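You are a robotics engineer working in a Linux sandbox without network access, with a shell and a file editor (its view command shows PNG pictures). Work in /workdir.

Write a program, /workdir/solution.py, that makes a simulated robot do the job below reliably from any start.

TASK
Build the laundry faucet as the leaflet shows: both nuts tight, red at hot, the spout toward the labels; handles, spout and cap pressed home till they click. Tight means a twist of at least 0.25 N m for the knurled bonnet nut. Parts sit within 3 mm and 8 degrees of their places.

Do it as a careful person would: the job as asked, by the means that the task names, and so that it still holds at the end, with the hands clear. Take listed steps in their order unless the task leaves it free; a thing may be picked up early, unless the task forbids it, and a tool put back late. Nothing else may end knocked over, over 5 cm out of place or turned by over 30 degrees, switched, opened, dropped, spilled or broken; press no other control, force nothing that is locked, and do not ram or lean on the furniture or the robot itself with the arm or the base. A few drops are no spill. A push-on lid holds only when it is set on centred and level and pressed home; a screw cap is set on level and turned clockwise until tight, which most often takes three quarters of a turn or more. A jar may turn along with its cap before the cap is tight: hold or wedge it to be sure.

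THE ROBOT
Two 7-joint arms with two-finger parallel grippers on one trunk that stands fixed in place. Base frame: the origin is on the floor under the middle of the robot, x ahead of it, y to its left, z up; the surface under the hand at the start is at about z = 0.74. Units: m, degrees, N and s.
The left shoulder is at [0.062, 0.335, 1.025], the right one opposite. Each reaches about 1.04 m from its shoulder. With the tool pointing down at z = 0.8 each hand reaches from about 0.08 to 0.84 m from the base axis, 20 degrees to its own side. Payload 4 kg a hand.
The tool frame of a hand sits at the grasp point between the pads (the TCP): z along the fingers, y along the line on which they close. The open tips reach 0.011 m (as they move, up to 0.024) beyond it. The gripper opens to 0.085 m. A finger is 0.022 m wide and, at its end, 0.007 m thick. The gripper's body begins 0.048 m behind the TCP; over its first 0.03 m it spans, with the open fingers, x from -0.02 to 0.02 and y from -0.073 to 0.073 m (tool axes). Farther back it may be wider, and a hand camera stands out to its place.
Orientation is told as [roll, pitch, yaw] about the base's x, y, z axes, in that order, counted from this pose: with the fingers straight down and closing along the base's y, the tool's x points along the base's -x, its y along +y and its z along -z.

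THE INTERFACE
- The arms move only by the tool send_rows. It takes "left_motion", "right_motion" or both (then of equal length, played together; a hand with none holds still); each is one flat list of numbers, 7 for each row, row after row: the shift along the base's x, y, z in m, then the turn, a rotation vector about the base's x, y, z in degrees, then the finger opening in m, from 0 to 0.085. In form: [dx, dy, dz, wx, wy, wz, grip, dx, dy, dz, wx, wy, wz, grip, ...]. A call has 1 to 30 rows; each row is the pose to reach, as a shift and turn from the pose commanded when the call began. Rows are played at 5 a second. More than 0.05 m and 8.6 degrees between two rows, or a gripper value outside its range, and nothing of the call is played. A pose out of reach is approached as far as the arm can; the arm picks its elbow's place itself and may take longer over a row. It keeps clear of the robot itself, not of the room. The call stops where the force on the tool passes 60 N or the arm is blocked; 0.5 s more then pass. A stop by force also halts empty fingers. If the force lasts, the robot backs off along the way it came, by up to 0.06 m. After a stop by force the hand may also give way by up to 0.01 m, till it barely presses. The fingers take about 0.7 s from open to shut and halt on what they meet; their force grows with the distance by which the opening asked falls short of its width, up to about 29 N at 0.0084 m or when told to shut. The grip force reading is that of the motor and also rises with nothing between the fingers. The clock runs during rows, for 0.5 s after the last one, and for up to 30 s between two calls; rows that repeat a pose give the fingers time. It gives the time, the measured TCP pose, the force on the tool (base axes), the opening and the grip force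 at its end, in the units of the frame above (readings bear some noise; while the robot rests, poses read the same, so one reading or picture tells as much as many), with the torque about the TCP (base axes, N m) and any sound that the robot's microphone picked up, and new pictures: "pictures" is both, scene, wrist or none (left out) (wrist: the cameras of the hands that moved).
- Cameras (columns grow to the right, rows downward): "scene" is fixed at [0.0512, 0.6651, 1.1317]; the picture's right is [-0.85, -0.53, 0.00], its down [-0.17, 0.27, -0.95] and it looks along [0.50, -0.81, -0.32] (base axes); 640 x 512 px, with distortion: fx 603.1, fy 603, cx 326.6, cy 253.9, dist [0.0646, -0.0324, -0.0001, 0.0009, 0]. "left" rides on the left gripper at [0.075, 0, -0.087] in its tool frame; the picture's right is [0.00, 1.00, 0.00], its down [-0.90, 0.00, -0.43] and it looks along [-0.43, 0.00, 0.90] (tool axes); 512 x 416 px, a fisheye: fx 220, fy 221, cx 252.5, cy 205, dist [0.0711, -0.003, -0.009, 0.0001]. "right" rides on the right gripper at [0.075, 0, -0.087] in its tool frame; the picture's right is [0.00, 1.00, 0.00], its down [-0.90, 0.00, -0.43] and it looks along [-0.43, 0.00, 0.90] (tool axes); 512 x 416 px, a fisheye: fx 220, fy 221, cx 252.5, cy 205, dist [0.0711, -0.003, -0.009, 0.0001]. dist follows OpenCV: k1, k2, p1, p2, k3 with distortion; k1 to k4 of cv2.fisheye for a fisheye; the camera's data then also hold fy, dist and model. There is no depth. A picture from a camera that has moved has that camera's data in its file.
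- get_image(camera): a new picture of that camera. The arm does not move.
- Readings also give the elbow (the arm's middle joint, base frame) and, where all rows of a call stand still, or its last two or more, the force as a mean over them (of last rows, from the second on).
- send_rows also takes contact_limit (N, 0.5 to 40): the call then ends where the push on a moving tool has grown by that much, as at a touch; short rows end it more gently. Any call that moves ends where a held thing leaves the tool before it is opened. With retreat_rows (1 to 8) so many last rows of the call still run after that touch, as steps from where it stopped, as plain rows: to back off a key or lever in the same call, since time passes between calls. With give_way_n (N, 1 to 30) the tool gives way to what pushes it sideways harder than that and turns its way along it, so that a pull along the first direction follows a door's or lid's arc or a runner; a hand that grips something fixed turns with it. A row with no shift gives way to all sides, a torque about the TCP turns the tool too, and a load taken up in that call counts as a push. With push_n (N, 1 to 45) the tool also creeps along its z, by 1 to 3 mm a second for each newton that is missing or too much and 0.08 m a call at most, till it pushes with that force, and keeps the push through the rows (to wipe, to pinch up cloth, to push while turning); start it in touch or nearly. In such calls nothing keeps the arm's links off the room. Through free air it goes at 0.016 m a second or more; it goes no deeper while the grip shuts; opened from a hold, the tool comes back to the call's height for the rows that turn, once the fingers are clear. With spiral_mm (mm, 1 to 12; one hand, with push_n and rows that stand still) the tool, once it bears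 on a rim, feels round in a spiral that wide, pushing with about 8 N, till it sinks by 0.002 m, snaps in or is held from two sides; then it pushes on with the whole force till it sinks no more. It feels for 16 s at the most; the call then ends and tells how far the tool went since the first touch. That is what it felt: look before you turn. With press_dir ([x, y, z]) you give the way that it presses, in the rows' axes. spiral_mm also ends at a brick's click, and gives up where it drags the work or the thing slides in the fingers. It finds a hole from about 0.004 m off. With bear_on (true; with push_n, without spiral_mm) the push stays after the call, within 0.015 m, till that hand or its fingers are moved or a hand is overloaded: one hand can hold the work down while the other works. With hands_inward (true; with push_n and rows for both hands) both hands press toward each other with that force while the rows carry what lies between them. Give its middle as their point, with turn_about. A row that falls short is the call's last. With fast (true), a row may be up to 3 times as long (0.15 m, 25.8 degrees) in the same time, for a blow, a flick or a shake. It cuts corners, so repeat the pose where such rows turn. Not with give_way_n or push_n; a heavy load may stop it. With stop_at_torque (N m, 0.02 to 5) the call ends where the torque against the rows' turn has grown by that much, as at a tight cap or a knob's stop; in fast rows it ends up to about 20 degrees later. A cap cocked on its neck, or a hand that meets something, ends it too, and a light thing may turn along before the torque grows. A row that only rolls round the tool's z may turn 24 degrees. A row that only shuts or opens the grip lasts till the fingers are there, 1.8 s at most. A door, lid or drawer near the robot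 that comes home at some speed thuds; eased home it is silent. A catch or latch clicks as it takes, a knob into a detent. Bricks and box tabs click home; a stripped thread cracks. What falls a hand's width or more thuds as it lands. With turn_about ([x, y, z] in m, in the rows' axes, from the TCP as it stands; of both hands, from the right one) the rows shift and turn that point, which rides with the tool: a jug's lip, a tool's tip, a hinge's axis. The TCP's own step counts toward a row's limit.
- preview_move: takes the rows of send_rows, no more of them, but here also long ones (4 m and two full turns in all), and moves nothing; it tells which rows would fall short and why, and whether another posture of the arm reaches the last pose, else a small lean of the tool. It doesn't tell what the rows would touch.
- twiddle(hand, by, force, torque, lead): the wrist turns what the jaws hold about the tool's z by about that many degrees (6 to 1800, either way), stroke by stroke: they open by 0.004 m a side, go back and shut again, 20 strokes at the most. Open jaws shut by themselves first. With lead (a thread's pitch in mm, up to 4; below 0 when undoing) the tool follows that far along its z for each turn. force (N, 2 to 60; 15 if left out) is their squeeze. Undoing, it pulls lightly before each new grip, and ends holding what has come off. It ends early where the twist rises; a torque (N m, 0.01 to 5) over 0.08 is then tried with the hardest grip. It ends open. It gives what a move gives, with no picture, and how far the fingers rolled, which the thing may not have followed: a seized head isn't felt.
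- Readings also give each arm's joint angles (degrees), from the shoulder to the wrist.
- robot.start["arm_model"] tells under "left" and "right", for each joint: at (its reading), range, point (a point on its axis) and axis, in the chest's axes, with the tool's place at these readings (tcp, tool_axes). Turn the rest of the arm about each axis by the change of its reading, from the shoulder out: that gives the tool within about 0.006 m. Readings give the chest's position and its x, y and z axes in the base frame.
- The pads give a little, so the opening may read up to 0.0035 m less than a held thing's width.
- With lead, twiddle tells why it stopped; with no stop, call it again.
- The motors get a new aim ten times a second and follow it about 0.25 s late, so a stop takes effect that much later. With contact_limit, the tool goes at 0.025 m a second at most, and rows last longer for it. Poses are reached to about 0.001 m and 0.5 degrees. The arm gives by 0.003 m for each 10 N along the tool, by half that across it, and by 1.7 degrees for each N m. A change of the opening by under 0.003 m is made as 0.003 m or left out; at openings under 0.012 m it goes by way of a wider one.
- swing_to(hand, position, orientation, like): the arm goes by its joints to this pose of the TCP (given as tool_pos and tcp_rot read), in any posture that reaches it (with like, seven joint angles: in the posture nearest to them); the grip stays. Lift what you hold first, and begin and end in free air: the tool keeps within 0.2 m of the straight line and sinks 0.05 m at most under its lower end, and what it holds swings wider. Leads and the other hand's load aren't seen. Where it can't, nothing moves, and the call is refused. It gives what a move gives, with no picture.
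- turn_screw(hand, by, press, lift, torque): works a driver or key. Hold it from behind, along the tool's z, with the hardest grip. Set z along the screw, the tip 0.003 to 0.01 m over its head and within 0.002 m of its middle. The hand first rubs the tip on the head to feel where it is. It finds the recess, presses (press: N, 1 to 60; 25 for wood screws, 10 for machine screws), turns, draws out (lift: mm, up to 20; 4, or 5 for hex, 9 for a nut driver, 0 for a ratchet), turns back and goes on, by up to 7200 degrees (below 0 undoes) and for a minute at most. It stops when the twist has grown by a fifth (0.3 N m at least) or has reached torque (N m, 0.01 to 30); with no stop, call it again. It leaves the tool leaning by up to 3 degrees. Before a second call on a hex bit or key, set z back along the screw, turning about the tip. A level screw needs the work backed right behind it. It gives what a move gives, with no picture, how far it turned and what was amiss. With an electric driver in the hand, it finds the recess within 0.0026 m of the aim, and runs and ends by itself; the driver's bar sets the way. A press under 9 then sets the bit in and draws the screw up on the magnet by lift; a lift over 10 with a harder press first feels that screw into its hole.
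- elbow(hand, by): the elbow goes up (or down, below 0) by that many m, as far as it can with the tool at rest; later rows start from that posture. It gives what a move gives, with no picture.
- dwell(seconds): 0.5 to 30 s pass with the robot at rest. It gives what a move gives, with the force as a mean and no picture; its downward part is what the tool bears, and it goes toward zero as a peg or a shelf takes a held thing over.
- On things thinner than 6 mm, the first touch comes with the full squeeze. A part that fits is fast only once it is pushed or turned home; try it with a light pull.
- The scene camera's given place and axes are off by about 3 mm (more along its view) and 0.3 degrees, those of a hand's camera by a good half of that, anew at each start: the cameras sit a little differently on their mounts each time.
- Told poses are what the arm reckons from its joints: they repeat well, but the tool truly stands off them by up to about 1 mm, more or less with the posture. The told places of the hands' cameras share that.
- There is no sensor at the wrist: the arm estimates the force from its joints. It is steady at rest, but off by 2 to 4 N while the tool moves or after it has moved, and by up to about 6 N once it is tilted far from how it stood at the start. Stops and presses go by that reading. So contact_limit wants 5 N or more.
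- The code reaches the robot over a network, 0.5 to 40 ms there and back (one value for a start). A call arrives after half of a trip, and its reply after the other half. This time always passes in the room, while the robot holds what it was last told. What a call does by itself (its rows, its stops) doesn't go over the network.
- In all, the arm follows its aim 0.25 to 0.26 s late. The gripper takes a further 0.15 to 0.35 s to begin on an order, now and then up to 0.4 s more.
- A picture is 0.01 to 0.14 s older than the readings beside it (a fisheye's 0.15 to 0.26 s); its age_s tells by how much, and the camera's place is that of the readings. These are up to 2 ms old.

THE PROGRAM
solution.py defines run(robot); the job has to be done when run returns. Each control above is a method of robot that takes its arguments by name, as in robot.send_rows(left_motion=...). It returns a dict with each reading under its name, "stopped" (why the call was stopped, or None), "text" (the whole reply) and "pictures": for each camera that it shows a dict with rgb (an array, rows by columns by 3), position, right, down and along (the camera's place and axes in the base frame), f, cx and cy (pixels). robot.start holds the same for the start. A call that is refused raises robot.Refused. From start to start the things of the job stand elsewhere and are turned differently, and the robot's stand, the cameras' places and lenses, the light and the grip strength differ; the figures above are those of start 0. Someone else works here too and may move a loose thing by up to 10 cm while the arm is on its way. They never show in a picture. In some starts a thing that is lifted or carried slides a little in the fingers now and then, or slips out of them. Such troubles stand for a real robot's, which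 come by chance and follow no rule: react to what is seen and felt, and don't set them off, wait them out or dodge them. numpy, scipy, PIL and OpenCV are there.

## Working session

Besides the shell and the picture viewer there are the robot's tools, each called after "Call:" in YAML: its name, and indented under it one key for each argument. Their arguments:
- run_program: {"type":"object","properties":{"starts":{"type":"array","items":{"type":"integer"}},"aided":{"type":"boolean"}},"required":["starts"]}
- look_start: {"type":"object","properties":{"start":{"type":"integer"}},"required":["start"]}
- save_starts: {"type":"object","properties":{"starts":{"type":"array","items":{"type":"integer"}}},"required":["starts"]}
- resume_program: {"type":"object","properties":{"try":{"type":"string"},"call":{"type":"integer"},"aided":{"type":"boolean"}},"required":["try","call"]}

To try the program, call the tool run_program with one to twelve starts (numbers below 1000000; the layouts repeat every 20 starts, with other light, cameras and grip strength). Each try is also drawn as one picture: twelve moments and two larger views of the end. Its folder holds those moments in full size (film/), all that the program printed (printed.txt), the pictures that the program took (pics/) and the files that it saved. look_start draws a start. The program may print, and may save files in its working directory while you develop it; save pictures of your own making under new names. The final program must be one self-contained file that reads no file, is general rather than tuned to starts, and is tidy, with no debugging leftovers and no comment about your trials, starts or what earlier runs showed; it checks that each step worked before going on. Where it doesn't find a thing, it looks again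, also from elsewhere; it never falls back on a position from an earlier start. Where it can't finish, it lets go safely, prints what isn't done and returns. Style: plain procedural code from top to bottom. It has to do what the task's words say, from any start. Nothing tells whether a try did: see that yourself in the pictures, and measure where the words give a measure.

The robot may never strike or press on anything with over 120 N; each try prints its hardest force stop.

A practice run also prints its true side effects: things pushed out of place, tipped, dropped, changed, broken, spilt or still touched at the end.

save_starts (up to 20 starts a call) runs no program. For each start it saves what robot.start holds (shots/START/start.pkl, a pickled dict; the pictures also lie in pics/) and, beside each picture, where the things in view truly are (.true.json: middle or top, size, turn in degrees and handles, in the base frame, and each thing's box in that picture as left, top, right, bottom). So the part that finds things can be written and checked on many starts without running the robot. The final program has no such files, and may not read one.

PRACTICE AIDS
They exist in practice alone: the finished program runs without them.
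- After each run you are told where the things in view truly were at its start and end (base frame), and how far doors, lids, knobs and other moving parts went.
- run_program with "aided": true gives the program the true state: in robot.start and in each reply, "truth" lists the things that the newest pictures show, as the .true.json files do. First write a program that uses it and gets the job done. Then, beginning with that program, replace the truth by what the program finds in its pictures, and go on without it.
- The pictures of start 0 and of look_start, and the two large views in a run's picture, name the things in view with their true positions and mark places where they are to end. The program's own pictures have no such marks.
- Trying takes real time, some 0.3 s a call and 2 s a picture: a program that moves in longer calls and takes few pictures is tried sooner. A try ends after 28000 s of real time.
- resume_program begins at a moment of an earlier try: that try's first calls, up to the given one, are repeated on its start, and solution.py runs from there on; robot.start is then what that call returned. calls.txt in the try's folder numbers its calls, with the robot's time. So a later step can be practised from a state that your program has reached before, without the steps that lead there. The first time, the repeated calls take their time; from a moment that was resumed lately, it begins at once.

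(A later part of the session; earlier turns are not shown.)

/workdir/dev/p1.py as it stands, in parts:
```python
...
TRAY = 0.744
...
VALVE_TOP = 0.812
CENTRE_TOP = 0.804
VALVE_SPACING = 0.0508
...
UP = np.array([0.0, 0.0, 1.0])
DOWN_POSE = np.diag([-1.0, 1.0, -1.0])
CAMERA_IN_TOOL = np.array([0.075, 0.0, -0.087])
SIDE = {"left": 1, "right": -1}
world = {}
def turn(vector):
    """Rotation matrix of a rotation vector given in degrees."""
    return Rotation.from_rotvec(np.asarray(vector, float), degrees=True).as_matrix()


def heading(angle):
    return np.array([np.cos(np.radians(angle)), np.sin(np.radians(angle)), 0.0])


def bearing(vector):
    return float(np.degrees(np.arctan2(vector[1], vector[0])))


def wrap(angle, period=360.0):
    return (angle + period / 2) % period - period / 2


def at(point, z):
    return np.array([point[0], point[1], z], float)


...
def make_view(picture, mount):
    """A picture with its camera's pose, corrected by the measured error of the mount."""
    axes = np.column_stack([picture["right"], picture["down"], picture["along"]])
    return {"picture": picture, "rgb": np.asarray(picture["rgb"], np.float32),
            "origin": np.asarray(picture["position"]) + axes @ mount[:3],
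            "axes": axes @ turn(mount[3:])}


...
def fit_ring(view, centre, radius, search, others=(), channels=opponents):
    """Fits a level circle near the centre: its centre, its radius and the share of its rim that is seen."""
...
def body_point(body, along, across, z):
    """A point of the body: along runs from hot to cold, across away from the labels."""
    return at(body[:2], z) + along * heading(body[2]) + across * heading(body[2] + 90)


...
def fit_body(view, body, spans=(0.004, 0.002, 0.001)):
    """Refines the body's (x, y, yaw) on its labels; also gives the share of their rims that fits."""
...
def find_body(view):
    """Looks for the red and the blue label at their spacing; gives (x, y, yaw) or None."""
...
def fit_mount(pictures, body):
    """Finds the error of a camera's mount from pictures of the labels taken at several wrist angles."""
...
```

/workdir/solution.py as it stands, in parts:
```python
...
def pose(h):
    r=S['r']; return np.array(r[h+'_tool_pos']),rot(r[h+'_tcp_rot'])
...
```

View /tmp/a.png

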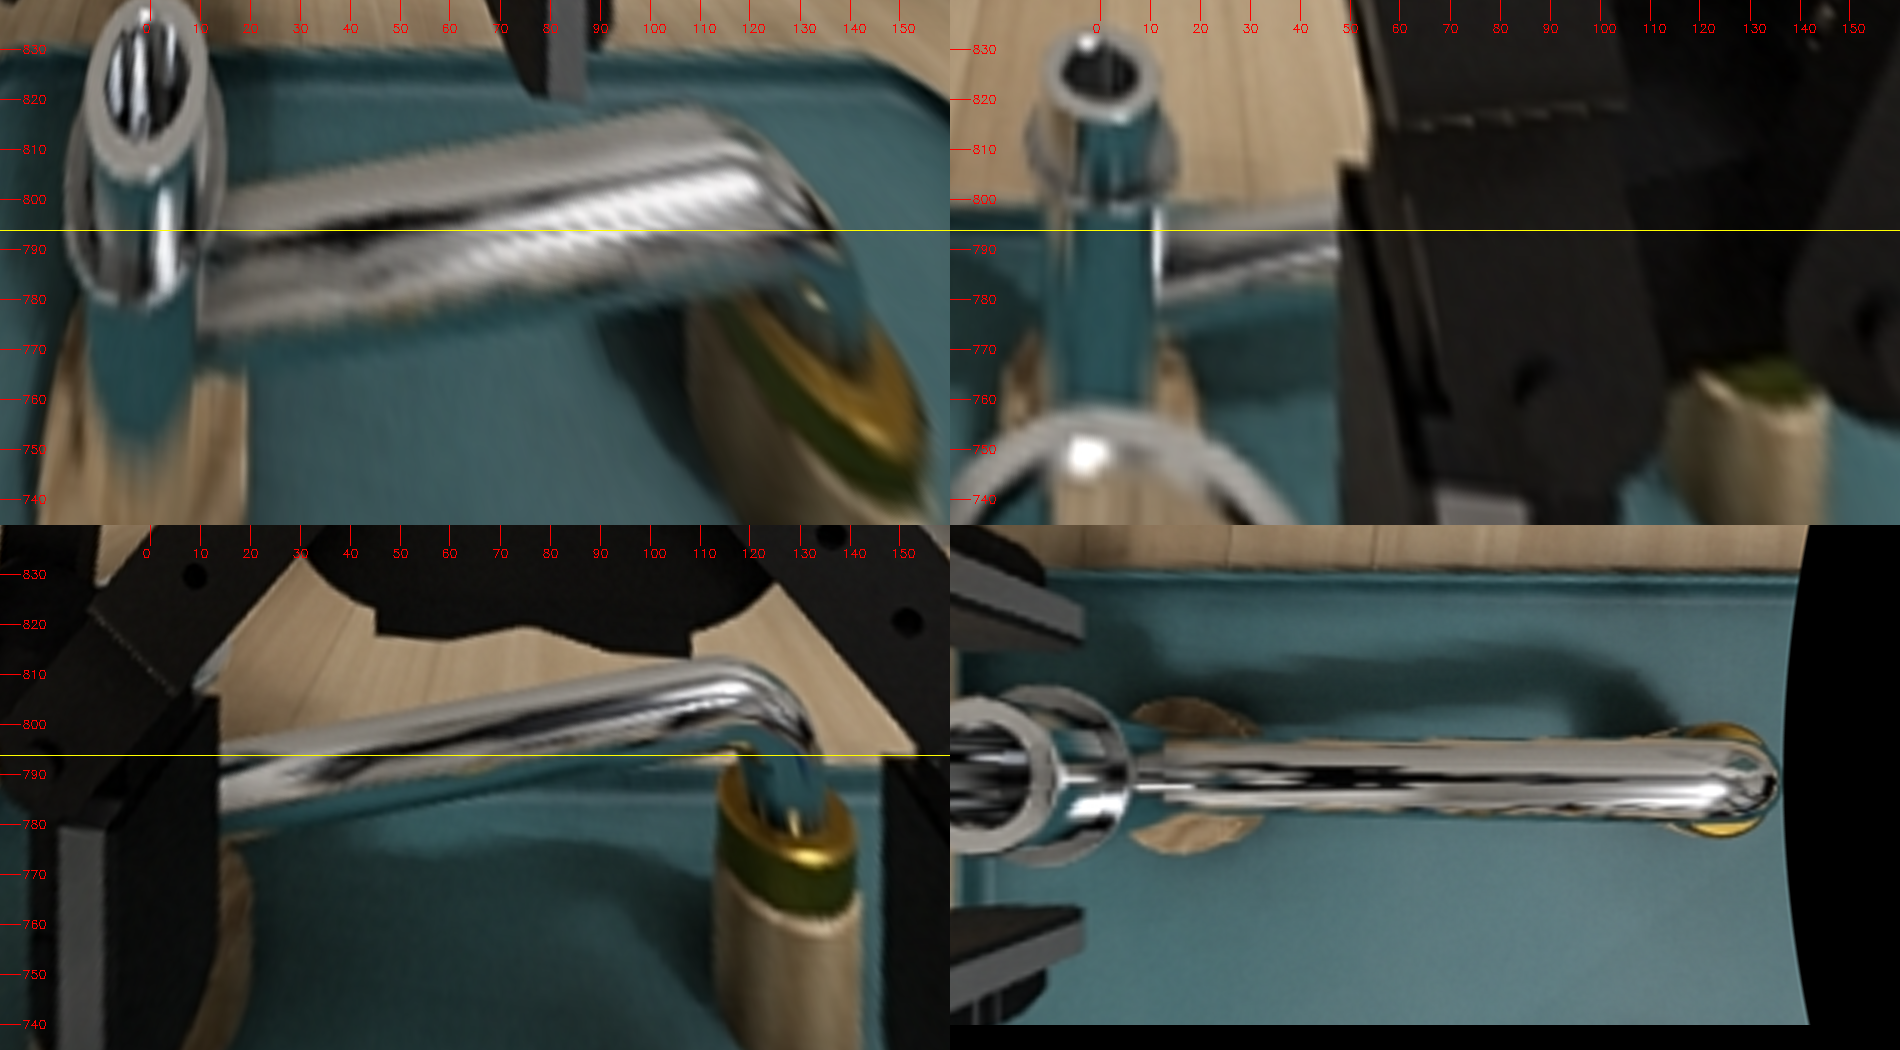

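```bash
cd /workdir/dev; sed -i 's/^CENTRE_TOP = 0.804/CENTRE_TOP = 0.808/' p1.py; cat > p3.py <<'E'


# ---------------------------------------------------------------- moving the arms

def tool_axes(yaw, lean=0.0):
    """The tool's axes at this yaw, leaned about the line on which the fingers close."""
    return turn(UP * yaw) @ turn([0, lean, 0]) @ DOWN_POSE


def tip_length(opening):
    """How far the finger tips reach beyond the TCP at this opening."""
    return float(np.interp(opening, [0, 0.02, 0.04, 0.06, 0.085], [0.024, 0.0241, 0.0226, 0.0190, 0.0108]))


def reading(hand, name):
    return np.array(world["reply"][hand + "_" + name], float)


def measured_axes(hand):
    return Rotation.from_euler("xyz", reading(hand, "tcp_rot"), degrees=True).as_matrix() @ DOWN_POSE


def take_reply(hand, reply, exact):
    """Notes a reply and keeps the estimate of the commanded pose in step with the readings."""
    world["reply"], arm = reply, world[hand]
    position, axes = reading(hand, "tool_pos"), measured_axes(hand)
    if not exact or np.linalg.norm(position - arm["position"]) > 0.003:
        arm["samples"] = 0
        arm["yaw"] += wrap(bearing(axes[:, 1]) - 90 - arm["yaw"])
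        arm["position"], arm["axes"] = position, axes
    elif arm["free"]:
        arm["samples"] = min(arm["samples"] + 1, 8)
        error = Rotation.from_matrix(axes @ arm["axes"].T).as_rotvec(degrees=True)
        arm["position"] = arm["position"] + (position - arm["position"]) / arm["samples"]
        arm["axes"] = turn(error / arm["samples"]) @ arm["axes"]
    return reply


def move(hand, position, yaw=None, grip=None, lean=None, step=0.045, rest=0, free=True, **options):
    """Moves the TCP in a straight line; what is left out stays as it is."""
    arm = world[hand]
    yaw, lean = arm["yaw"] if yaw is None else yaw, arm["lean"] if lean is None else lean
    arm["grip"], arm["free"] = arm["grip"] if grip is None else float(np.clip(grip, 0, 0.085)), free
    start, start_yaw, start_lean = arm["position"], arm["yaw"], arm["lean"]
    angle = np.hypot(yaw - start_yaw, lean - start_lean)
    count = max(1, int(np.ceil(max(np.linalg.norm(position - start) / step, angle / 7.8))))
    for shares in np.array_split(np.arange(1, count + 1) / count, int(np.ceil(count / 22))):
        rows = []
        for share in shares:
            point = start + share * (position - start)
            angles = start_yaw + share * (yaw - start_yaw), start_lean + share * (lean - start_lean)
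            spin = Rotation.from_matrix(tool_axes(*angles) @ arm["axes"].T).as_rotvec(degrees=True)
            rows += [*(point - arm["position"]), *spin, arm["grip"]]
        rows += rows[-7:] * (rest if shares[-1] == 1 else 0)
        reply = world["robot"].send_rows(**{hand + "_motion": [float(v) for v in rows]}, pictures="none", **options)
        arm.update(position=point, yaw=angles[0], lean=angles[1], axes=tool_axes(*angles))
        take_reply(hand, reply, not reply["stopped"] and "push_n" not in options)
        log(hand, position, options)  #dbg
        if reply["stopped"]:
            break
    return reply


def set_grip(hand, opening):
    return move(hand, world[hand]["position"], grip=opening, free=False)


def rise(hand, z, **options):
    position = world[hand]["position"]
    return move(hand, at(position, max(z, position[2])), **options)


def settle(hand, position):
    """Corrects the small error with which the arm reaches a pose."""
    for _ in range(3):
        error = at(position - reading(hand, "tool_pos"), 0)
        if np.linalg.norm(error) < 0.0003:
            break
        move(hand, world[hand]["position"] + error, free=False)


def look(hand):
    picture = world["robot"].get_image(camera=hand)["pictures"][hand]
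    world["shots"] = world.get("shots", 0) + 1  #dbg
    pickle.dump((picture, world[hand]["mount"], world.get("tag"), hand, reading(hand, "tool_pos"), reading(hand, "tcp_rot"), reading(hand, "width"), world["reply"].get("truth")), open("v%03d.pkl" % world["shots"], "wb"))  #dbg
    return make_view(picture, world[hand]["mount"])


def camera_over(point, z, yaw):
    """Where the TCP, at this height, has to be for the camera to stand straight over the point."""
    return at(point, z) + CAMERA_IN_TOOL[0] * heading(yaw)


def go_home(hand):
    """Swings the arm to its waiting place, in a posture that leaves the wrist room to turn."""
    side = SIDE[hand]
    reply = world["robot"].swing_to(hand=hand, position=[0.40, 0.34 * side, 1.03], orientation=[0, 0, 90 * side],
                                    like=[0, 15, 0, 100, 0, 65, 90])
    world[hand].update(yaw=90.0 * side, lean=0.0)
    take_reply(hand, reply, False)
import pickle  #dbg
def log(hand, position, options):  #dbg
    r = world["reply"]  #dbg
    extra = [l for l in r["text"].split("\n") if not l.startswith(("left", "right", "chest", "clock", "truth")) and l.strip()]  #dbg
    extra += [l for l in r["text"].split("\n") if "sound" in l and l not in extra]  #dbg
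    print("   t%.1f" % r["clock"], hand[0], np.round(reading(hand, "tool_pos") * 1e3, 1), "e", np.round((reading(hand, "tool_pos") - position) * 1e3, 1), r[hand + "_tcp_rot"], "F", r[hand + "_ft_force"], "w", r[hand + "_width"], options or "", " ".join(extra)[:330])  #dbg
E
cat > try1.py <<'E'

def truth(name):
    r=world['robot'].get_image(camera='scene')
    for t in r['truth']:
        if t['name']==name: print('TRUTH',t['name'],t['centre'],t['tilt'],t['yaw'],t['foot_top_z'])
def calibrate(hand):
    s=SIDE[hand]; P=[]; body=world['body']
    for yaw,z in [(90,0.93),(30,0.845),(120,0.845),(210,0.845)]:
        move(hand,camera_over(body_point(body,0,-0.02,0),z,s*yaw),s*yaw,rest=2); v=look(hand); P.append(v['picture'])
        if len(P)==1: body=find_body(v)
    world[hand]['mount'],world['body'],ok=fit_mount(P,body)
    move(hand,at(body,0.93),s*90)
K={'seat':(.0098,.009,.0085,.0035,.0185),'cartridge':(.0098,.04,.015,.027,0),'nut':(.0186,.017,.016,.004,0),'handle':(.0186,.029,.029,.010,0),
   'plug':(.0094,.016,.015,.0095,0),'collar':(.0173,.018,.017,.007,0),'float':(.0069,.023,.022,.015,0),'cap':(.0151,.032,.026,.010,0)}
def pick(hand,kind,c,yaw):
    r,H,zr,tip,g=K[kind]; world['tag']=kind+' over'; print('PICK',kind)
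    for attempt in range(3):
        zl=0.82 if hand=='left' else 0.855
        move(hand,camera_over(c,0.89,yaw),yaw,2*r+0.02)
        move(hand,camera_over(c,zl,yaw),rest=2)
        c,rr,sh=fit_ring(look(hand),at(c,TRAY+zr),r,.02); print(' ring',c,rr,sh)
        move(hand,at(c,zl)); z=TRAY+tip+tip_length(2*r)
        move(hand,at(c,z),step=0.02); settle(hand,at(c,z))
        set_grip(hand,g); print(' grip',reading(hand,'width'),reading(hand,'grasp_force'))
        off=c-reading(hand,'tool_pos'); off[2]=TRAY-reading(hand,'tool_pos')[2]
        world['tag']=kind+' grasped'; look(hand)
        rep=move(hand,at(c,0.885),step=0.03)
        if not rep['stopped']: break
    off=tool_axes(yaw).T@off; off[1]=0; print(' off',off)
    return off
def aim(hand,along,z,r,yaw,zl,tag):
    body=world['body']; c=body_point(body,along,0,z); world['tag']=tag
    rise(hand,zl+0.02)
    move(hand,camera_over(c,max(zl+0.02,world[hand]['position'][2]),yaw),yaw); move(hand,camera_over(c,zl,yaw),rest=2)
    v=look(hand); body,sh=fit_body(v,body); world['body']=body; c0=body_point(body,along,0,z)
    c,rr,s2=fit_ring(v,c0,r,.002); print(' aim',tag,body,sh,(c-c0)*1e3,rr,s2)
    return c if s2>0.6 else c0
def put(hand,off,c,z0,z1,**kw):
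    o=tool_axes(world[hand]['yaw'])@off
    move(hand,at(c-o,world[hand]['position'][2]))
    move(hand,at(c,z0+0.002)-o,step=0.015); settle(hand,c-o)
    rep=move(hand,at(world[hand]['position'],z1-o[2]),step=0.002,contact_limit=6,free=False,rest=1)
    print(' FOOT',reading(hand,'tool_pos')[2]+o[2]); return rep
def push(hand,off,n,rows=8,**kw):
    move(hand,world[hand]['position'],rest=rows,push_n=n,**kw); print(' FOOT after push',n,reading(hand,'tool_pos')[2]+(tool_axes(0)@off)[2])
def leave(hand,w,z):
    set_grip(hand,w); rise(hand,z,step=0.03)
def run(robot):
    world.update(robot=robot,reply=robot.start)
    np.set_printoptions(suppress=True,linewidth=200)
    T={}
    for t in robot.start['truth']: T.setdefault(t['name'],[]).append(np.array(t['centre'])); 
    tb=[t for t in robot.start['truth'] if t['name']=='faucet body'][0]; ts=[t for t in robot.start['truth'] if t['name']=='swing spout'][0]
    world['body']=np.array(tb['centre'][:2]+[tb['yaw']])
    for h in SIDE:
        world[h]=dict(position=reading(h,'tool_pos'),axes=measured_axes(h),yaw=0.,lean=0.,grip=.085,samples=0,free=True,mount=np.zeros(6))
    for h in SIDE: go_home(h); print(reading(h,'joint angles'))
    for h,n in (('right','breaker cap'),('left','valve cartridge')):
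        world['tag']='calibrate'; calibrate(h); world['tag']='survey'
        move(h,camera_over(T[n][0]+[0.04,0,0],0.96,90*SIDE[h]),rest=2); look(h)
        if h=='right': move(h,np.array([0.40,-0.34,1.0]))
    L,R='left','right'; V=VALVE_SPACING
    for i,a in enumerate((-V,V)):
        off=pick(L,'seat',T['rubber valve seat'][i],90); c=aim(L,a,VALVE_TOP,.0148,90,0.852,'seat aim')
        put(L,off,c,VALVE_TOP,VALVE_TOP-0.003); leave(L,.03,0.87); truth('rubber valve seat')
    for i,a in enumerate((-V,V)):
        off=pick(L,'cartridge',T['valve cartridge'][i],90); c=aim(L,a,VALVE_TOP,.0148,90,0.895,'cartridge aim')
        put(L,off,c,VALVE_TOP,0.79); push(L,off,10); leave(L,.02,0.89); truth('valve cartridge')
    for i,a in enumerate((-V,V)):
        off=pick(L,'nut',T['knurled bonnet nut'][i],90); c=aim(L,a,VALVE_TOP,.0148,90,0.875,'nut aim')
        put(L,off,c,0.838,0.79); truth('knurled bonnet nut')
        for k in range(3):
            rep=robot.twiddle(hand=L,by=1080,force=15,torque=0.4,lead=1.5); take_reply(L,rep,False); log(L,c,{}); print(rep['text'][-400:])
            truth('knurled bonnet nut'); truth('faucet body')
            if 'twist' in rep['text'] or rep['stopped']: break
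        leave(L,.05,0.89)
    move(L,np.array([0.40,0.34,1.0]),90)
E
cat p1.py p3.py try1.py > ../solution.py
```

```text
(no output)
```

Call:
run_program:
  starts: [0]
  aided: true

```text
start 0: the program ran to its end; ended at 462 s after 173 calls; force stops 0; side effects: none; picture: runs/005_start0/film.png
truly, at the start (base frame, m): faucet body middle [0.465, -0.07, 0.776], turned 20.0 degrees; rubber valve seat middle [0.351, 0.24, 0.748], turned -93.0 degrees; valve cartridge middle [0.416, 0.236, 0.764], turned -93.0 degrees; red index plug middle [0.351, -0.34, 0.752], turned -83.0 degrees; rubber valve seat middle [0.346, 0.155, 0.748], turned -93.0 degrees; valve cartridge middle [0.411, 0.151, 0.764], turned -93.0 degrees; blue index plug middle [0.358, -0.4, 0.752], turned -83.0 degrees; spout collar middle [0.556, -0.326, 0.753], turned -83.0 degrees; breaker float middle [0.486, -0.334, 0.755], turned -83.0 degrees; knurled bonnet nut middle [0.484, 0.232, 0.752], turned -93.0 degrees; faucet handle middle [0.559, 0.227, 0.758], turned -93.0 degrees; knurled bonnet nut middle [0.479, 0.147, 0.752], turned -93.0 degrees; faucet handle middle [0.554, 0.142, 0.758], turned -93.0 degrees; swing spout middle [0.499, -0.464, 0.786], turned -83.0 degrees; breaker cap middle [0.419, -0.357, 0.76], turned -83.0 degrees; teal valve tray middle [0.454, 0.198, 0.746], turned -93.0 degrees
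truly, at the end (base frame, m): faucet body middle [0.465, -0.07, 0.776], turned 20.0 degrees; valve cartridge middle [0.417, -0.088, 0.821], turned -94.0 degrees; red index plug middle [0.351, -0.34, 0.752], turned -83.0 degrees; valve cartridge middle [0.512, -0.053, 0.821], turned -94.0 degrees; blue index plug middle [0.358, -0.4, 0.752], turned -83.0 degrees; spout collar middle [0.556, -0.326, 0.753], turned -83.0 degrees; breaker float middle [0.486, -0.334, 0.755], turned -83.0 degrees; knurled bonnet nut middle [0.417, -0.088, 0.812], turned -123.0 degrees; faucet handle middle [0.559, 0.227, 0.758], turned -93.0 degrees; knurled bonnet nut middle [0.512, -0.052, 0.812], turned -122.0 degrees; faucet handle middle [0.554, 0.142, 0.758], turned -93.0 degrees; swing spout middle [0.499, -0.464, 0.786], turned -83.0 degrees; breaker cap middle [0.419, -0.357, 0.76], turned -83.0 degrees; teal spout tray middle [0.464, -0.397, 0.757], turned -83.0 degrees; teal valve tray middle [0.454, 0.198, 0.746], turned -93.0 degrees
81  
   t319.6 l [511.9 -52.3 866.6] e [ 0.2  0.2 -0.2] [0.1, 0.0, 90.0] F [3.1, 2.0, -0.4] w 0.0381  
   t323.5 l [512.  -52.6 841.5] e [ 0.3 -0.1 24.7] [0.1, 0.0, 90.0] F [-0.2, 1.4, 0.7] w 0.0381 {'contact_limit': 6} 
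   t324.9 l [511.7 -53.  836.8] e [ 0.  -0.5 20. ] [0.1, 0.0, 90.0] F [-1.0, 2.2, 0.8] w 0.0381 {'contact_limit': 6} stopped in row 4 (left hand): the force on the tool changed by as much as was asked; the commanded pose now lies on the row's line, as far along as the tool got
 FOOT 0.8099999999999999
TRUTH knurled bonnet nut [0.417, -0.088, 0.812] 0 -123.0 [0.804, 0.821]
TRUTH knurled bonnet nut [0.512, -0.052, 0.818] 0 -94.0 [0.81, 0.827]
   t388.4 l [512.  -53.1 834.2] e [ 0.2  0.  22.2] [0.2, -0.5, -50.1] F [0.4, 3.4, 0.0] w 0.0571  fingers rolled: 860.0 strokes: 6
rot: [0.0, -0.2, -90.1]
right_ft_force: [0.4, 1.1, 1.4]
right_mean force: [0.44, 1.09, 1.38]
right_moment: [-0.24, 0.08, 0.05]
right_width: 0.0852
right_grasp_force: 0.0
right_joint angles: [-1.6, 7.6, 0.3, 107.3, 0.1, 65.1, 91.7]
right_elbow: [0.115, -0.3371, 1.4421]
chest position: [0.0, 0.0, 1.0249]
chest axes: [[1.0, 0.0, 0.0], [0.0, 1.0, 0.0], [0.0, 0.0, 1.0]]
fingers rolled: 860.0
strokes: 6
TRUTH knurled bonnet nut [0.417, -0.088, 0.812] 0 -123.0 [0.804, 0.821]
TRUTH knurled bonnet nut [0.512, -0.052, 0.815] 0 126.0 [0.806, 0.823]
TRUTH faucet body [0.464, -0.07, 0.776] 0 20.0 [0.74, 0.812]
   t456.4 l [511.6 -53.3 833.8] e [-0.2 -0.2 21.8] [-0.8, -0.1, 101.6] F [0.9, 1.6, 1.1] w 0.0571  fingers rolled: 611.0 strokes: 6 stopped: the twist at the wrist rose to the torque asked for
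t_mean force: [0.27, -0.6, 2.22]
right_moment: [0.04, 0.16, 0.08]
right_width: 0.0852
right_grasp_force: 0.0
right_joint angles: [-1.6, 7.6, 0.3, 107.3, 0.1, 65.1, 91.7]
right_elbow: [0.115, -0.3371, 1.4421]
chest position: [0.0, 0.0, 1.0249]
chest axes: [[1.0, 0.0, 0.0], [0.0, 1.0, 0.0], [0.0, 0.0, 1.0]]
fingers rolled: 611.0
strokes: 6
stopped: the twist at the wrist rose to the torque asked for
TRUTH knurled bonnet nut [0.417, -0.088, 0.812] 0 -123.0 [0.804, 0.821]
TRUTH knurled bonnet nut [0.512, -0.052, 0.812] 0 -122.0 [0.804, 0.821]
TRUTH faucet body [0.465, -0.07, 0.776] 0 20.0 [0.74, 0.812]
   t457.7 l [511.7 -53.2 833.7] e [ 0.1  0.1 -0.1] [-0.3, 0.1, 101.6] F [1.7, 2.3, 1.2] w 0.0503  
   t458.6 l [511.5 -53.3 889.6] e [-0.1  0.  -0.4] [-0.3, 0.1, 101.6] F [-0.2, 1.9, -1.2] w 0.0503  
   t461.9 l [400.5 339.5 999.3] e [ 0.5 -0.5 -0.7] [0.2, -0.2, 90.0] F [-0.7, 0.6, 0.3] w 0.0503
```

```bash
cd /workdir; cat runs/005*/printed.txt | cut -c1-420 | grep -v -E '^   t.*w 0\.[0-9]+ +$' | head -150
```

```text
[ -3.2   5.9  -1.4 103.3   0.1  70.7  91.6]
[ -4.9   6.   -3.2 103.3   0.1  70.7  91.6]
mount [-0.28  1.21  3.36] [ 0.32 -0.07 -0.03] [ 0.4642 -0.0692 20.3982] [0.16 0.03] [152, 152, 152, 152] 0.139
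mount [-1.62  1.91 -0.89] [-0.06  0.37  0.1 ] [ 0.4637 -0.0708 20.5467] [-0.16  0.  ] [152, 150, 152, 152] 0.153
PICK seat
 ring [0.35080586 0.23910815 0.7525    ] 0.00985618804344673 0.8111111111111111
 grip 0.0192 2.7
 off [0.00009185 0.         0.0279    ]
 aim seat aim [ 0.4637001  -0.07032968 20.61619496] 0.9605263157894737 [0.41903903 0.04071363 0.        ] 0.014105507567097776 0.9777777777777777
   t63.8 l [416.8 -87.9 836.6] e [ 0.2  0.2 -0.3] [-0.1, 0.1, 90.0] F [-0.6, 1.4, 3.4] w 0.0192 {'contact_limit': 6} 
 FOOT 0.8087
TRUTH rubber valve seat [0.418, -0.087, 0.796] 0 -96.0 [0.792, 0.801]
TRUTH rubber valve seat [0.346, 0.155, 0.748] 0 -93.0 [0.744, 0.753]
PICK seat
 ring [0.34577622 0.15422131 0.7525    ] 0.009860614755189793 0.7888888888888889
 grip 0.0192 2.6
 off [0.00017869 0.         0.0278    ]
 aim seat aim [ 0.46377982 -0.07057826 20.62065985] 0.8618421052631579 [ 0.61255476 -0.04029566  0.        ] 0.01420046451734588 0.9666666666666667
   t81.2 l [512.3 -52.9 836.7] e [ 0.1 -0.  -0.1] [0.1, 0.0, 90.0] F [0.9, 2.8, 1.6] w 0.0192 {'contact_limit': 6} 
 FOOT 0.8089
TRUTH rubber valve seat [0.418, -0.087, 0.796] 0 -96.0 [0.792, 0.801]
TRUTH rubber valve seat [0.513, -0.052, 0.796] 0 -95.0 [0.792, 0.801]
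PICK cartridge
 ring [0.41577603 0.2348841  0.759     ] 0.009876780276230235 0.9888888888888889
 grip 0.008 28.8
 off [0.0003159 0.        0.051    ]
 aim cartridge aim [ 0.46368826 -0.07065009 20.59745325] 0.9276315789473685 [0.37241556 0.14687129 0.        ] 0.014117720624083969 0.8888888888888888
   t101.8 l [416.3 -87.9 852. ] e [-0.2  0.2 11. ] [0.1, 0.0, 90.0] F [1.2, 1.9, 1.5] w 0.008 {'contact_limit': 6} stopped in row 10 (left hand): the force on the tool changed by as much as was asked; the commanded pose now lies on the row's line, as far along as the tool got
 FOOT 0.8009999999999999
   t104.1 l [416.4 -88.7 851.9] e [ 0.1 -0.8 -0.1] [-0.1, 0.2, 90.0] F [0.4, 2.7, 9.7] w 0.008 {'push_n': 10} 
 FOOT after push 10 0.8009
TRUTH valve cartridge [0.417, -0.088, 0.821] 0 -94.0 [0.801, 0.841]
TRUTH valve cartridge [0.411, 0.151, 0.764] 0 -93.0 [0.744, 0.784]
PICK cartridge
 ring [0.41057738 0.1501814  0.759     ] 0.009887337381665265 0.9777777777777777
 grip 0.008 28.6
 off [0.0000186 0.        0.0511   ]
 aim cartridge aim [ 0.46384834 -0.07087021 20.62676308] 0.9868421052631579 [ 0.52398824 -0.17378778  0.        ] 0.014225801266530322 0.9666666666666667
   t125.3 l [512.3 -53.3 851.8] e [ 0.5 -0.6 10.7] [0.2, 0.1, 89.7] F [-0.1, 2.9, 0.8] w 0.008 {'contact_limit': 6} stopped in row 11 (left hand): the force on the tool changed by as much as was asked; the commanded pose now lies on the row's line, as far along as the tool got
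 FOOT 0.8007
   t127.6 l [512.1 -53.5 851.7] e [-0.2 -0.2 -0.1] [-0.4, 0.0, 90.2] F [-1.9, 4.5, 10.0] w 0.008 {'push_n': 10} 
 FOOT after push 10 0.8006
TRUTH valve cartridge [0.417, -0.088, 0.821] 0 -94.0 [0.801, 0.841]
TRUTH valve cartridge [0.513, -0.053, 0.821] 0 -94.0 [0.801, 0.841]
PICK nut
 ring [0.48379188 0.23057705 0.76      ] 0.01854584514870939 0.8
 grip 0.0381 28.8
 off [0.00022295 0.         0.0265    ]
 aim nut aim [ 0.46374299 -0.07055058 20.59694668] 0.9407894736842105 [0.42693505 0.10231553 0.        ] 0.014146942741193762 0.9111111111111111
   t151.3 l [416.  -87.8 840. ] e [ 0.1  0.  23.5] [0.2, 0.0, 90.1] F [0.1, 1.9, 0.2] w 0.0381 {'contact_limit': 6} 
   t152.5 l [416.5 -88.2 836.4] e [ 0.6 -0.4 19.9] [0.1, 0.0, 90.2] F [0.4, 1.4, 1.2] w 0.0381 {'contact_limit': 6} stopped in row 4 (left hand): the force on the tool changed by as much as was asked; the commanded pose now lies on the row's line, as far along as the tool got
 FOOT 0.8099000000000001
TRUTH knurled bonnet nut [0.417, -0.088, 0.818] 0 -93.0 [0.81, 0.827]
TRUTH knurled bonnet nut [0.479, 0.147, 0.752] 0 -93.0 [0.744, 0.761]
   t216.8 l [416.1 -87.5 835. ] e [-0.5  0.8 23. ] [0.0, -0.5, -59.8] F [1.3, 1.8, 0.5] w 0.0571  fingers rolled: 870.0 strokes: 6
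ot: [0.0, -0.2, -90.1]
right_ft_force: [1.6, 0.3, 0.0]
right_mean force: [1.47, 0.25, 0.06]
right_moment: [-0.15, 0.27, 0.12]
right_width: 0.0852
right_grasp_force: 0.0
right_joint angles: [-1.5, 7.6, 0.3, 107.3, 0.1, 65.1, 91.7]
right_elbow: [0.1149, -0.3369, 1.4422]
chest position: [0.0, 0.0, 1.0249]
chest axes: [[1.0, 0.0, 0.0], [0.0, 1.0, 0.0], [0.0, 0.0, 1.0]]
fingers rolled: 870.0
strokes: 6
TRUTH knurled bonnet nut [0.417, -0.088, 0.815] 0 117.0 [0.806, 0.823]
TRUTH knurled bonnet nut [0.479, 0.147, 0.752] 0 -93.0 [0.744, 0.761]
TRUTH faucet body [0.464, -0.07, 0.776] 0 20.0 [0.74, 0.812]
   t286.8 l [415.5 -88.1 834.7] e [-1.1  0.2 22.7] [-0.8, 0.0, 43.9] F [2.1, 1.2, 1.0] w 0.0576  fingers rolled: 660.0 strokes: 6
 [0.0, -0.2, -90.1]
right_ft_force: [-0.2, 0.3, 2.5]
right_mean force: [-0.07, 0.12, 2.36]
right_moment: [-0.14, -0.04, 0.13]
right_width: 0.0852
right_grasp_force: 0.1
right_joint angles: [-1.5, 7.6, 0.3, 107.3, 0.1, 65.1, 91.7]
right_elbow: [0.1149, -0.3369, 1.4422]
chest position: [0.0, 0.0, 1.0249]
chest axes: [[1.0, 0.0, 0.0], [0.0, 1.0, 0.0], [0.0, 0.0, 1.0]]
fingers rolled: 660.0
strokes: 6
TRUTH knurled bonnet nut [0.417, -0.088, 0.812] 0 -123.0 [0.804, 0.821]
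TRUTH knurled bonnet nut [0.479, 0.147, 0.752] 0 -93.0 [0.744, 0.761]
TRUTH faucet body [0.464, -0.07, 0.776] 0 20.0 [0.74, 0.812]
   t299.4 l [415.6 -88.5 835. ] e [-1.  -0.2 23. ] [-0.5, 0.0, 39.3] F [0.6, 1.2, -0.4] w 0.0556  fingers rolled: 1.0 strokes: 2 stopped: the twist at the wrist rose to the torque asked for
_mean force: [-0.08, 0.1, 2.29]
right_moment: [-0.11, -0.01, 0.15]
right_width: 0.0852
right_grasp_force: 0.0
right_joint angles: [-1.5, 7.6, 0.3, 107.3, 0.1, 65.1, 91.7]
right_elbow: [0.1149, -0.3369, 1.4422]
chest position: [0.0, 0.0, 1.0249]
chest axes: [[1.0, 0.0, 0.0], [0.0, 1.0, 0.0], [0.0, 0.0, 1.0]]
fingers rolled: 1.0
strokes: 2
stopped: the twist at the wrist rose to the torque asked for
TRUTH knurled bonnet nut [0.417, -0.088, 0.812] 0 -123.0 [0.804, 0.821]
TRUTH knurled bonnet nut [0.479, 0.147, 0.752] 0 -93.0 [0.744, 0.761]
TRUTH faucet body [0.464, -0.07, 0.776] 0 20.0 [0.74, 0.812]
PICK nut
 ring [0.47853269 0.14594473 0.76      ] 0.018546210982950853 0.8888888888888888
 grip 0.0381 28.7
 off [0.00015527 0.         0.0268    ]
 aim nut aim [ 0.4637173  -0.07076865 20.49597843] 1.0 [ 0.49630825 -0.11874852  0.        ] 0.014284481950955984 0.9777777777777777
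   t323.5 l [512.  -52.6 841.5] e [ 0.3 -0.1 24.7] [0.1, 0.0, 90.0] F [-0.2, 1.4, 0.7] w 0.0381 {'contact_limit': 6} 
   t324.9 l [511.7 -53.  836.8] e [ 0.  -0.5 20. ] [0.1, 0.0, 90.0] F [-1.0, 2.2, 0.8] w 0.0381 {'contact_limit': 6} stopped in row 4 (left hand): the force on the tool changed by as much as was asked; the commanded pose now lies on the row's line, as far along as the tool got
 FOOT 0.8099999999999999
TRUTH knurled bonnet nut [0.417, -0.088, 0.812] 0 -123.0 [0.804, 0.821]
TRUTH knurled bonnet nut [0.512, -0.052, 0.818] 0 -94.0 [0.81, 0.827]
   t388.4 l [512.  -53.1 834.2] e [ 0.2  0.  22.2] [0.2, -0.5, -50.1] F [0.4, 3.4, 0.0] w 0.0571  fingers rolled: 860.0 strokes: 6
rot: [0.0, -0.2, -90.1]
right_ft_force: [0.4, 1.1, 1.4]
right_mean force: [0.44, 1.09, 1.38]
right_moment: [-0.24, 0.08, 0.05]
right_width: 0.0852
right_grasp_force: 0.0
right_joint angles: [-1.6, 7.6, 0.3, 107.3, 0.1, 65.1, 91.7]
right_elbow: [0.115, -0.3371, 1.4421]
chest position: [0.0, 0.0, 1.0249]
chest axes: [[1.0, 0.0, 0.0], [0.0, 1.0, 0.0], [0.0, 0.0, 1.0]]
fingers rolled: 860.0
strokes: 6
TRUTH knurled bonnet nut [0.417, -0.088, 0.812] 0 -123.0 [0.804, 0.821]
TRUTH knurled bonnet nut [0.512, -0.052, 0.815] 0 126.0 [0.806, 0.823]
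TRUTH faucet body [0.464, -0.07, 0.776] 0 20.0 [0.74, 0.812]
   t456.4 l [511.6 -53.3 833.8] e [-0.2 -0.2 21.8] [-0.8, -0.1, 101.6] F [0.9, 1.6, 1.1] w 0.0571  fingers rolled: 611.0 strokes: 6 stopped: the twist at the wrist rose to the torque asked for
t_mean force: [0.27, -0.6, 2.22]
right_moment: [0.04, 0.16, 0.08]
right_width: 0.0852
right_grasp_force: 0.0
right_joint angles: [-1.6, 7.6, 0.3, 107.3, 0.1, 65.1, 91.7]
right_elbow: [0.115, -0.3371, 1.4421]
chest position: [0.0, 0.0, 1.0249]
chest axes: [[1.0, 0.0, 0.0], [0.0, 1.0, 0.0], [0.0, 0.0, 1.0]]
fingers rolled: 611.0
strokes: 6
stopped: the twist at the wrist rose to the torque asked for
TRUTH knurled bonnet nut [0.417, -0.088, 0.812] 0 -123.0 [0.804, 0.821]
TRUTH knurled bonnet nut [0.512, -0.052, 0.812] 0 -122.0 [0.804, 0.821]
TRUTH faucet body [0.465, -0.07, 0.776] 0 20.0 [0.74, 0.812]
```

```bash
cd /workdir/dev; tail -3 ../runs/005*/calls.txt; python3 - <<'E'
s=open('try1.py').read()
s=s[:s.index("    for h in SIDE: go_home")]
s=s.replace("yaw=0.,lean","yaw=90.*SIDE[h],lean")
s+='''    world['right']['mount']=np.array([-0.28e-3,1.21e-3,3.36e-3,0.32,-0.07,-0.03]); world['left']['mount']=np.array([-1.62e-3,1.91e-3,-0.89e-3,-0.06,0.37,0.1])
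    world['body']=np.array([0.464,-0.07,20.5])
    L,R='left','right'; V=VALVE_SPACING
    T={'spout collar':[[0.556,-0.326,0]],'faucet handle':[[0.559,0.227,0],[0.554,0.142,0]],'red':[[0.351,-0.34,0]],'blue':[[0.358,-0.4,0]],'float':[[0.486,-0.334,0]],'cap':[[0.419,-0.357,0]]}
    off=pick(R,'collar',T['spout collar'][0],-90); c=aim(R,0,CENTRE_TOP,.0128,-159.5,0.89,'collar aim')
    put(R,off,c,CENTRE_TOP,0.78); push(R,off,8); leave(R,.045,0.9); truth('spout collar')
    move(R,np.array([0.40,-0.34,1.0]),-90)
    for i,a in enumerate((-V,V)):
        off=pick(L,'handle',T['faucet handle'][i],90); c=aim(L,a,0.841,.004,90,0.90,'handle aim')
        put(L,off,c,0.841,0.80); truth('faucet handle'); push(L,off,15); push(L,off,30); leave(L,.05,0.92); truth('faucet handle')
    move(L,np.array([0.40,0.34,1.0]),90)
    for n,a in (('red',-V),('blue',V)):
        off=pick(R,'plug',T[n][0],-90); c=aim(R,a,0.852,.0072,-90,0.905,'plug aim')
        put(R,off,c,0.853,0.83); push(R,off,10); push(R,off,20); leave(R,.03,0.92); truth(n+' index plug')
    world['tag']='spout over'; hub=np.array([.561,-.456,.828]); yaw=-173
    move(R,camera_over(hub,0.92,yaw),yaw,0.035); move(R,camera_over(hub,0.865,yaw),rest=2)
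    hub,rr,sh=fit_ring(look(R),hub,.0072,.01); print(hub,rr,sh)
    p=at(hub+0.042*heading(yaw),0.806); move(R,at(p,0.865)); move(R,p,step=0.02); settle(R,p); world['tag']='spout pre'; look(R)
    set_grip(R,0); world['tag']='spout grasped'; print(fit_ring(look(R),hub,.0072,.005),reading(R,'width'))
    off=tool_axes(yaw).T@(at(hub,TRAY)-reading(R,'tool_pos'))
    rep=move(R,at(p,0.93),step=0.02,rest=2); world['tag']='spout lifted'; v=look(R); truth('swing spout')
    e=reading(R,'tool_pos')+measured_axes(R)@off+UP*.084; print('inhand',(fit_ring(v,e,.0072,.005)[0]-e)*1e3)
    yaw=world['body'][2]-90
    c=aim(R,0,CENTRE_TOP,.0095,yaw,0.93,'spout aim')
    put(R,off,c,CENTRE_TOP,0.78); truth('swing spout'); push(R,off,8); leave(R,.035,0.94); truth('swing spout')
    set_grip(R,0); world['tag']='spout top'; move(R,camera_over(c,0.92,yaw),rest=2); print(c,fit_ring(look(R),at(c,0.88),.0072,.005))
    move(R,at(c,0.92)); move(R,at(c,0.89),step=0.003,contact_limit=6,free=False); o=np.array([0,0,.024+.084]); push(R,o,15); push(R,o,30); rise(R,0.94); truth('swing spout')
    off=pick(R,'float',T['float'][0],-90); c=aim(R,0,0.876,.0072,-90,0.93,'float aim')
    put(R,off,c,0.876,0.862); leave(R,.03,0.94); truth('breaker float')
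    off=pick(R,'cap',T['cap'][0],-90); c=aim(R,0,0.876,.0072,-90,0.935,'cap aim')
    put(R,off,c,0.882,0.85); push(R,off,15); push(R,off,30); leave(R,.045,0.96); truth('breaker cap')
    world['tag']='end'; move(R,camera_over(c,0.94,-90),rest=2); look(R)
    move(R,np.array([0.40,-0.34,1.0]),-90)
'''
s=s.replace("move(hand,camera_over(c,0.89,yaw),yaw,2*r+0.02)","move(hand,camera_over(c,max(0.89,world[hand]['position'][2]),yaw),yaw,2*r+0.02)")
open('try2.py','w').write(s)
E
cat p1.py p3.py try2.py > ../solution.py
```

```text
171 457.7 s send_rows
172 458.6 s send_rows
173 461.9 s send_rows
```

Call:
resume_program:
  try: "runs/005_start0"
  call: 173
  aided: true

```text
start 0: the program ran to its end; ended at 697 s after 205 calls; force stops 0; side effects: none; picture: runs/006_start0/film.png
truly, at the start (base frame, m): faucet body middle [0.465, -0.07, 0.776], turned 20.0 degrees; rubber valve seat middle [0.351, 0.24, 0.748], turned -93.0 degrees; valve cartridge middle [0.416, 0.236, 0.764], turned -93.0 degrees; red index plug middle [0.351, -0.34, 0.752], turned -83.0 degrees; rubber valve seat middle [0.346, 0.155, 0.748], turned -93.0 degrees; valve cartridge middle [0.411, 0.151, 0.764], turned -93.0 degrees; blue index plug middle [0.358, -0.4, 0.752], turned -83.0 degrees; spout collar middle [0.556, -0.326, 0.753], turned -83.0 degrees; breaker float middle [0.486, -0.334, 0.755], turned -83.0 degrees; knurled bonnet nut middle [0.484, 0.232, 0.752], turned -93.0 degrees; faucet handle middle [0.559, 0.227, 0.758], turned -93.0 degrees; knurled bonnet nut middle [0.479, 0.147, 0.752], turned -93.0 degrees; faucet handle middle [0.554, 0.142, 0.758], turned -93.0 degrees; swing spout middle [0.499, -0.464, 0.786], turned -83.0 degrees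; breaker cap middle [0.419, -0.357, 0.76], turned -83.0 degrees; teal valve tray middle [0.454, 0.198, 0.746], turned -93.0 degrees
truly, at the end (base frame, m): faucet body middle [0.464, -0.07, 0.776], turned 20.0 degrees; valve cartridge middle [0.417, -0.088, 0.821], turned -94.0 degrees; red index plug middle [0.418, -0.087, 0.849], turned -82.0 degrees; valve cartridge middle [0.512, -0.053, 0.821], turned -95.0 degrees; blue index plug middle [0.512, -0.053, 0.857], turned -82.0 degrees; spout collar middle [0.465, -0.07, 0.801], turned -151.0 degrees; knurled bonnet nut middle [0.417, -0.088, 0.812], turned -123.0 degrees; faucet handle middle [0.569, 0.278, 0.758], turned -79.0 degrees; knurled bonnet nut middle [0.512, -0.052, 0.812], turned -122.0 degrees; faucet handle middle [0.512, -0.053, 0.842], turned -93.0 degrees; swing spout middle [0.489, -0.137, 0.799], turned 20.0 degrees; breaker cap middle [0.466, 0.032, 0.756], turned -65.0 degrees; teal spout tray middle [0.463, -0.397, 0.757], turned -83.0 degrees; teal valve tray middle [0.454, 0.198, 0.746], turned -93.0 degrees
 [0.0, 0.1, -90.2] F [0.8, 2.1, 1.9] w 0.0508  
   t670.8 r [ 419.4 -431.7  854.6] e [ 0.4  0.3 -0.4] [-0.1, -0.1, -90.2] F [1.1, -0.6, 0.2] w 0.0508  
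 ring [ 0.41831958 -0.35692681  0.77      ] 0.014943276455050452 0.8444444444444444
   t671.8 r [ 418.7 -357.1  854.6] e [ 0.4 -0.2 -0.4] [-0.1, -0.3, -90.2] F [0.5, -0.9, 0.8] w 0.0508  
   t673.1 r [ 418.1 -356.8  777. ] e [-0.2  0.1 -0.3] [-0.2, -0.1, -90.2] F [2.0, 0.6, -0.2] w 0.0508  
   t674.9 r [ 418.2 -356.8  777.2] e [-0.1  0.1 -0.1] [-0.1, -0.1, -89.8] F [0.8, 1.0, -0.7] w 0.0308  
 grip 0.0308 28.9
   t676.2 r [ 418.4 -356.5  885.5] e [0.1 0.4 0.5] [-0.1, -0.1, -89.8] F [1.7, 1.7, 0.9] w 0.0308  
 off [-0.00012681  0.          0.0332    ]
   t677.3 r [ 418.7 -356.4  955.7] e [0.4 0.5 0.7] [-0.1, -0.1, -89.8] F [-0.3, 2.1, 2.1] w 0.0308  
   t679.6 r [ 464.2 -144.5  954.9] e [ 0.2 -0.6 -0.2] [0.2, 0.0, -89.8] F [1.3, 0.7, -0.7] w 0.0308  
   t681.5 r [ 464.  -143.5  934.8] e [ 0.   0.4 -0.2] [0.2, 0.0, -89.8] F [0.2, 1.4, 0.4] w 0.0308  
 aim cap aim [ 0.46391178 -0.06864113 20.35950877] 0.8223684210526315 [-0.89459842 -2.32523696  0.        ] 0.007844872169298136 0.4666666666666667
   t682.4 r [464.3 -68.8 934.9] e [ 0.4 -0.3 -0.1] [0.1, -0.2, -89.9] F [-0.4, 0.7, 2.4] w 0.0308  
   t683.4 r [464.1 -68.2 917.2] e [0.2 0.3 0. ] [0.1, 0.0, -89.9] F [0.1, -0.9, 0.1] w 0.0308  
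   t684.1 r [464.  -68.4 917.3] e [0.3 0.4 0.1] [0.1, 0.0, -89.9] F [0.3, -0.8, 0.4] w 0.0308  
   t686.0 r [463.8 -67.7 908.3] e [ 0.1  1.1 25.1] [0.1, 0.0, -89.9] F [1.9, 0.9, 3.0] w 0.0308 {'contact_limit': 6} stopped in row 7 (right hand): the force on the tool changed by as much as was asked; the commanded pose now lies on the row's line, as far along as the tool got
 FOOT 0.8751
   t688.4 r [463.7 -69.  886. ] e [ -0.1  -1.3 -22.3] [0.1, 0.0, -89.8] F [1.3, 0.2, 0.2] w 0.0304 {'push_n': 15} 
 FOOT after push 15 0.8528
   t690.7 r [463.8 -61.3 850.2] e [  0.1   7.7 -35.8] [0.4, 0.3, -89.6] F [-0.5, 9.8, 14.6] w 0.0304 {'push_n': 30} 
 FOOT after push 30 0.817
   t692.3 r [458.9 -67.5 842.4] e [-4.9 -6.2 -7.8] [-0.5, -0.3, -89.6] F [-8.4, -0.8, 7.3] w 0.044  
   t693.7 r [463.9 -69.2 959. ] e [ 5.  -1.7 -1. ] [-0.1, 0.0, -90.2] F [-0.4, -0.3, -1.4] w 0.0452  
TRUTH breaker cap [0.466, 0.032, 0.756] 0 -65.0 [0.74, 0.772]
   t695.0 r [ 464.  -142.8  939.9] e [ 0.1  0.8 -0.1] [-0.2, -0.1, -90.1] F [1.4, 1.3, 2.0] w 0.0452  
   t696.7 r [ 399.5 -340.3  999.9] e [-0.5 -0.3 -0.1] [0.3, 0.2, -90.1] F [1.6, -1.1, 0.0] w 0.0452
```

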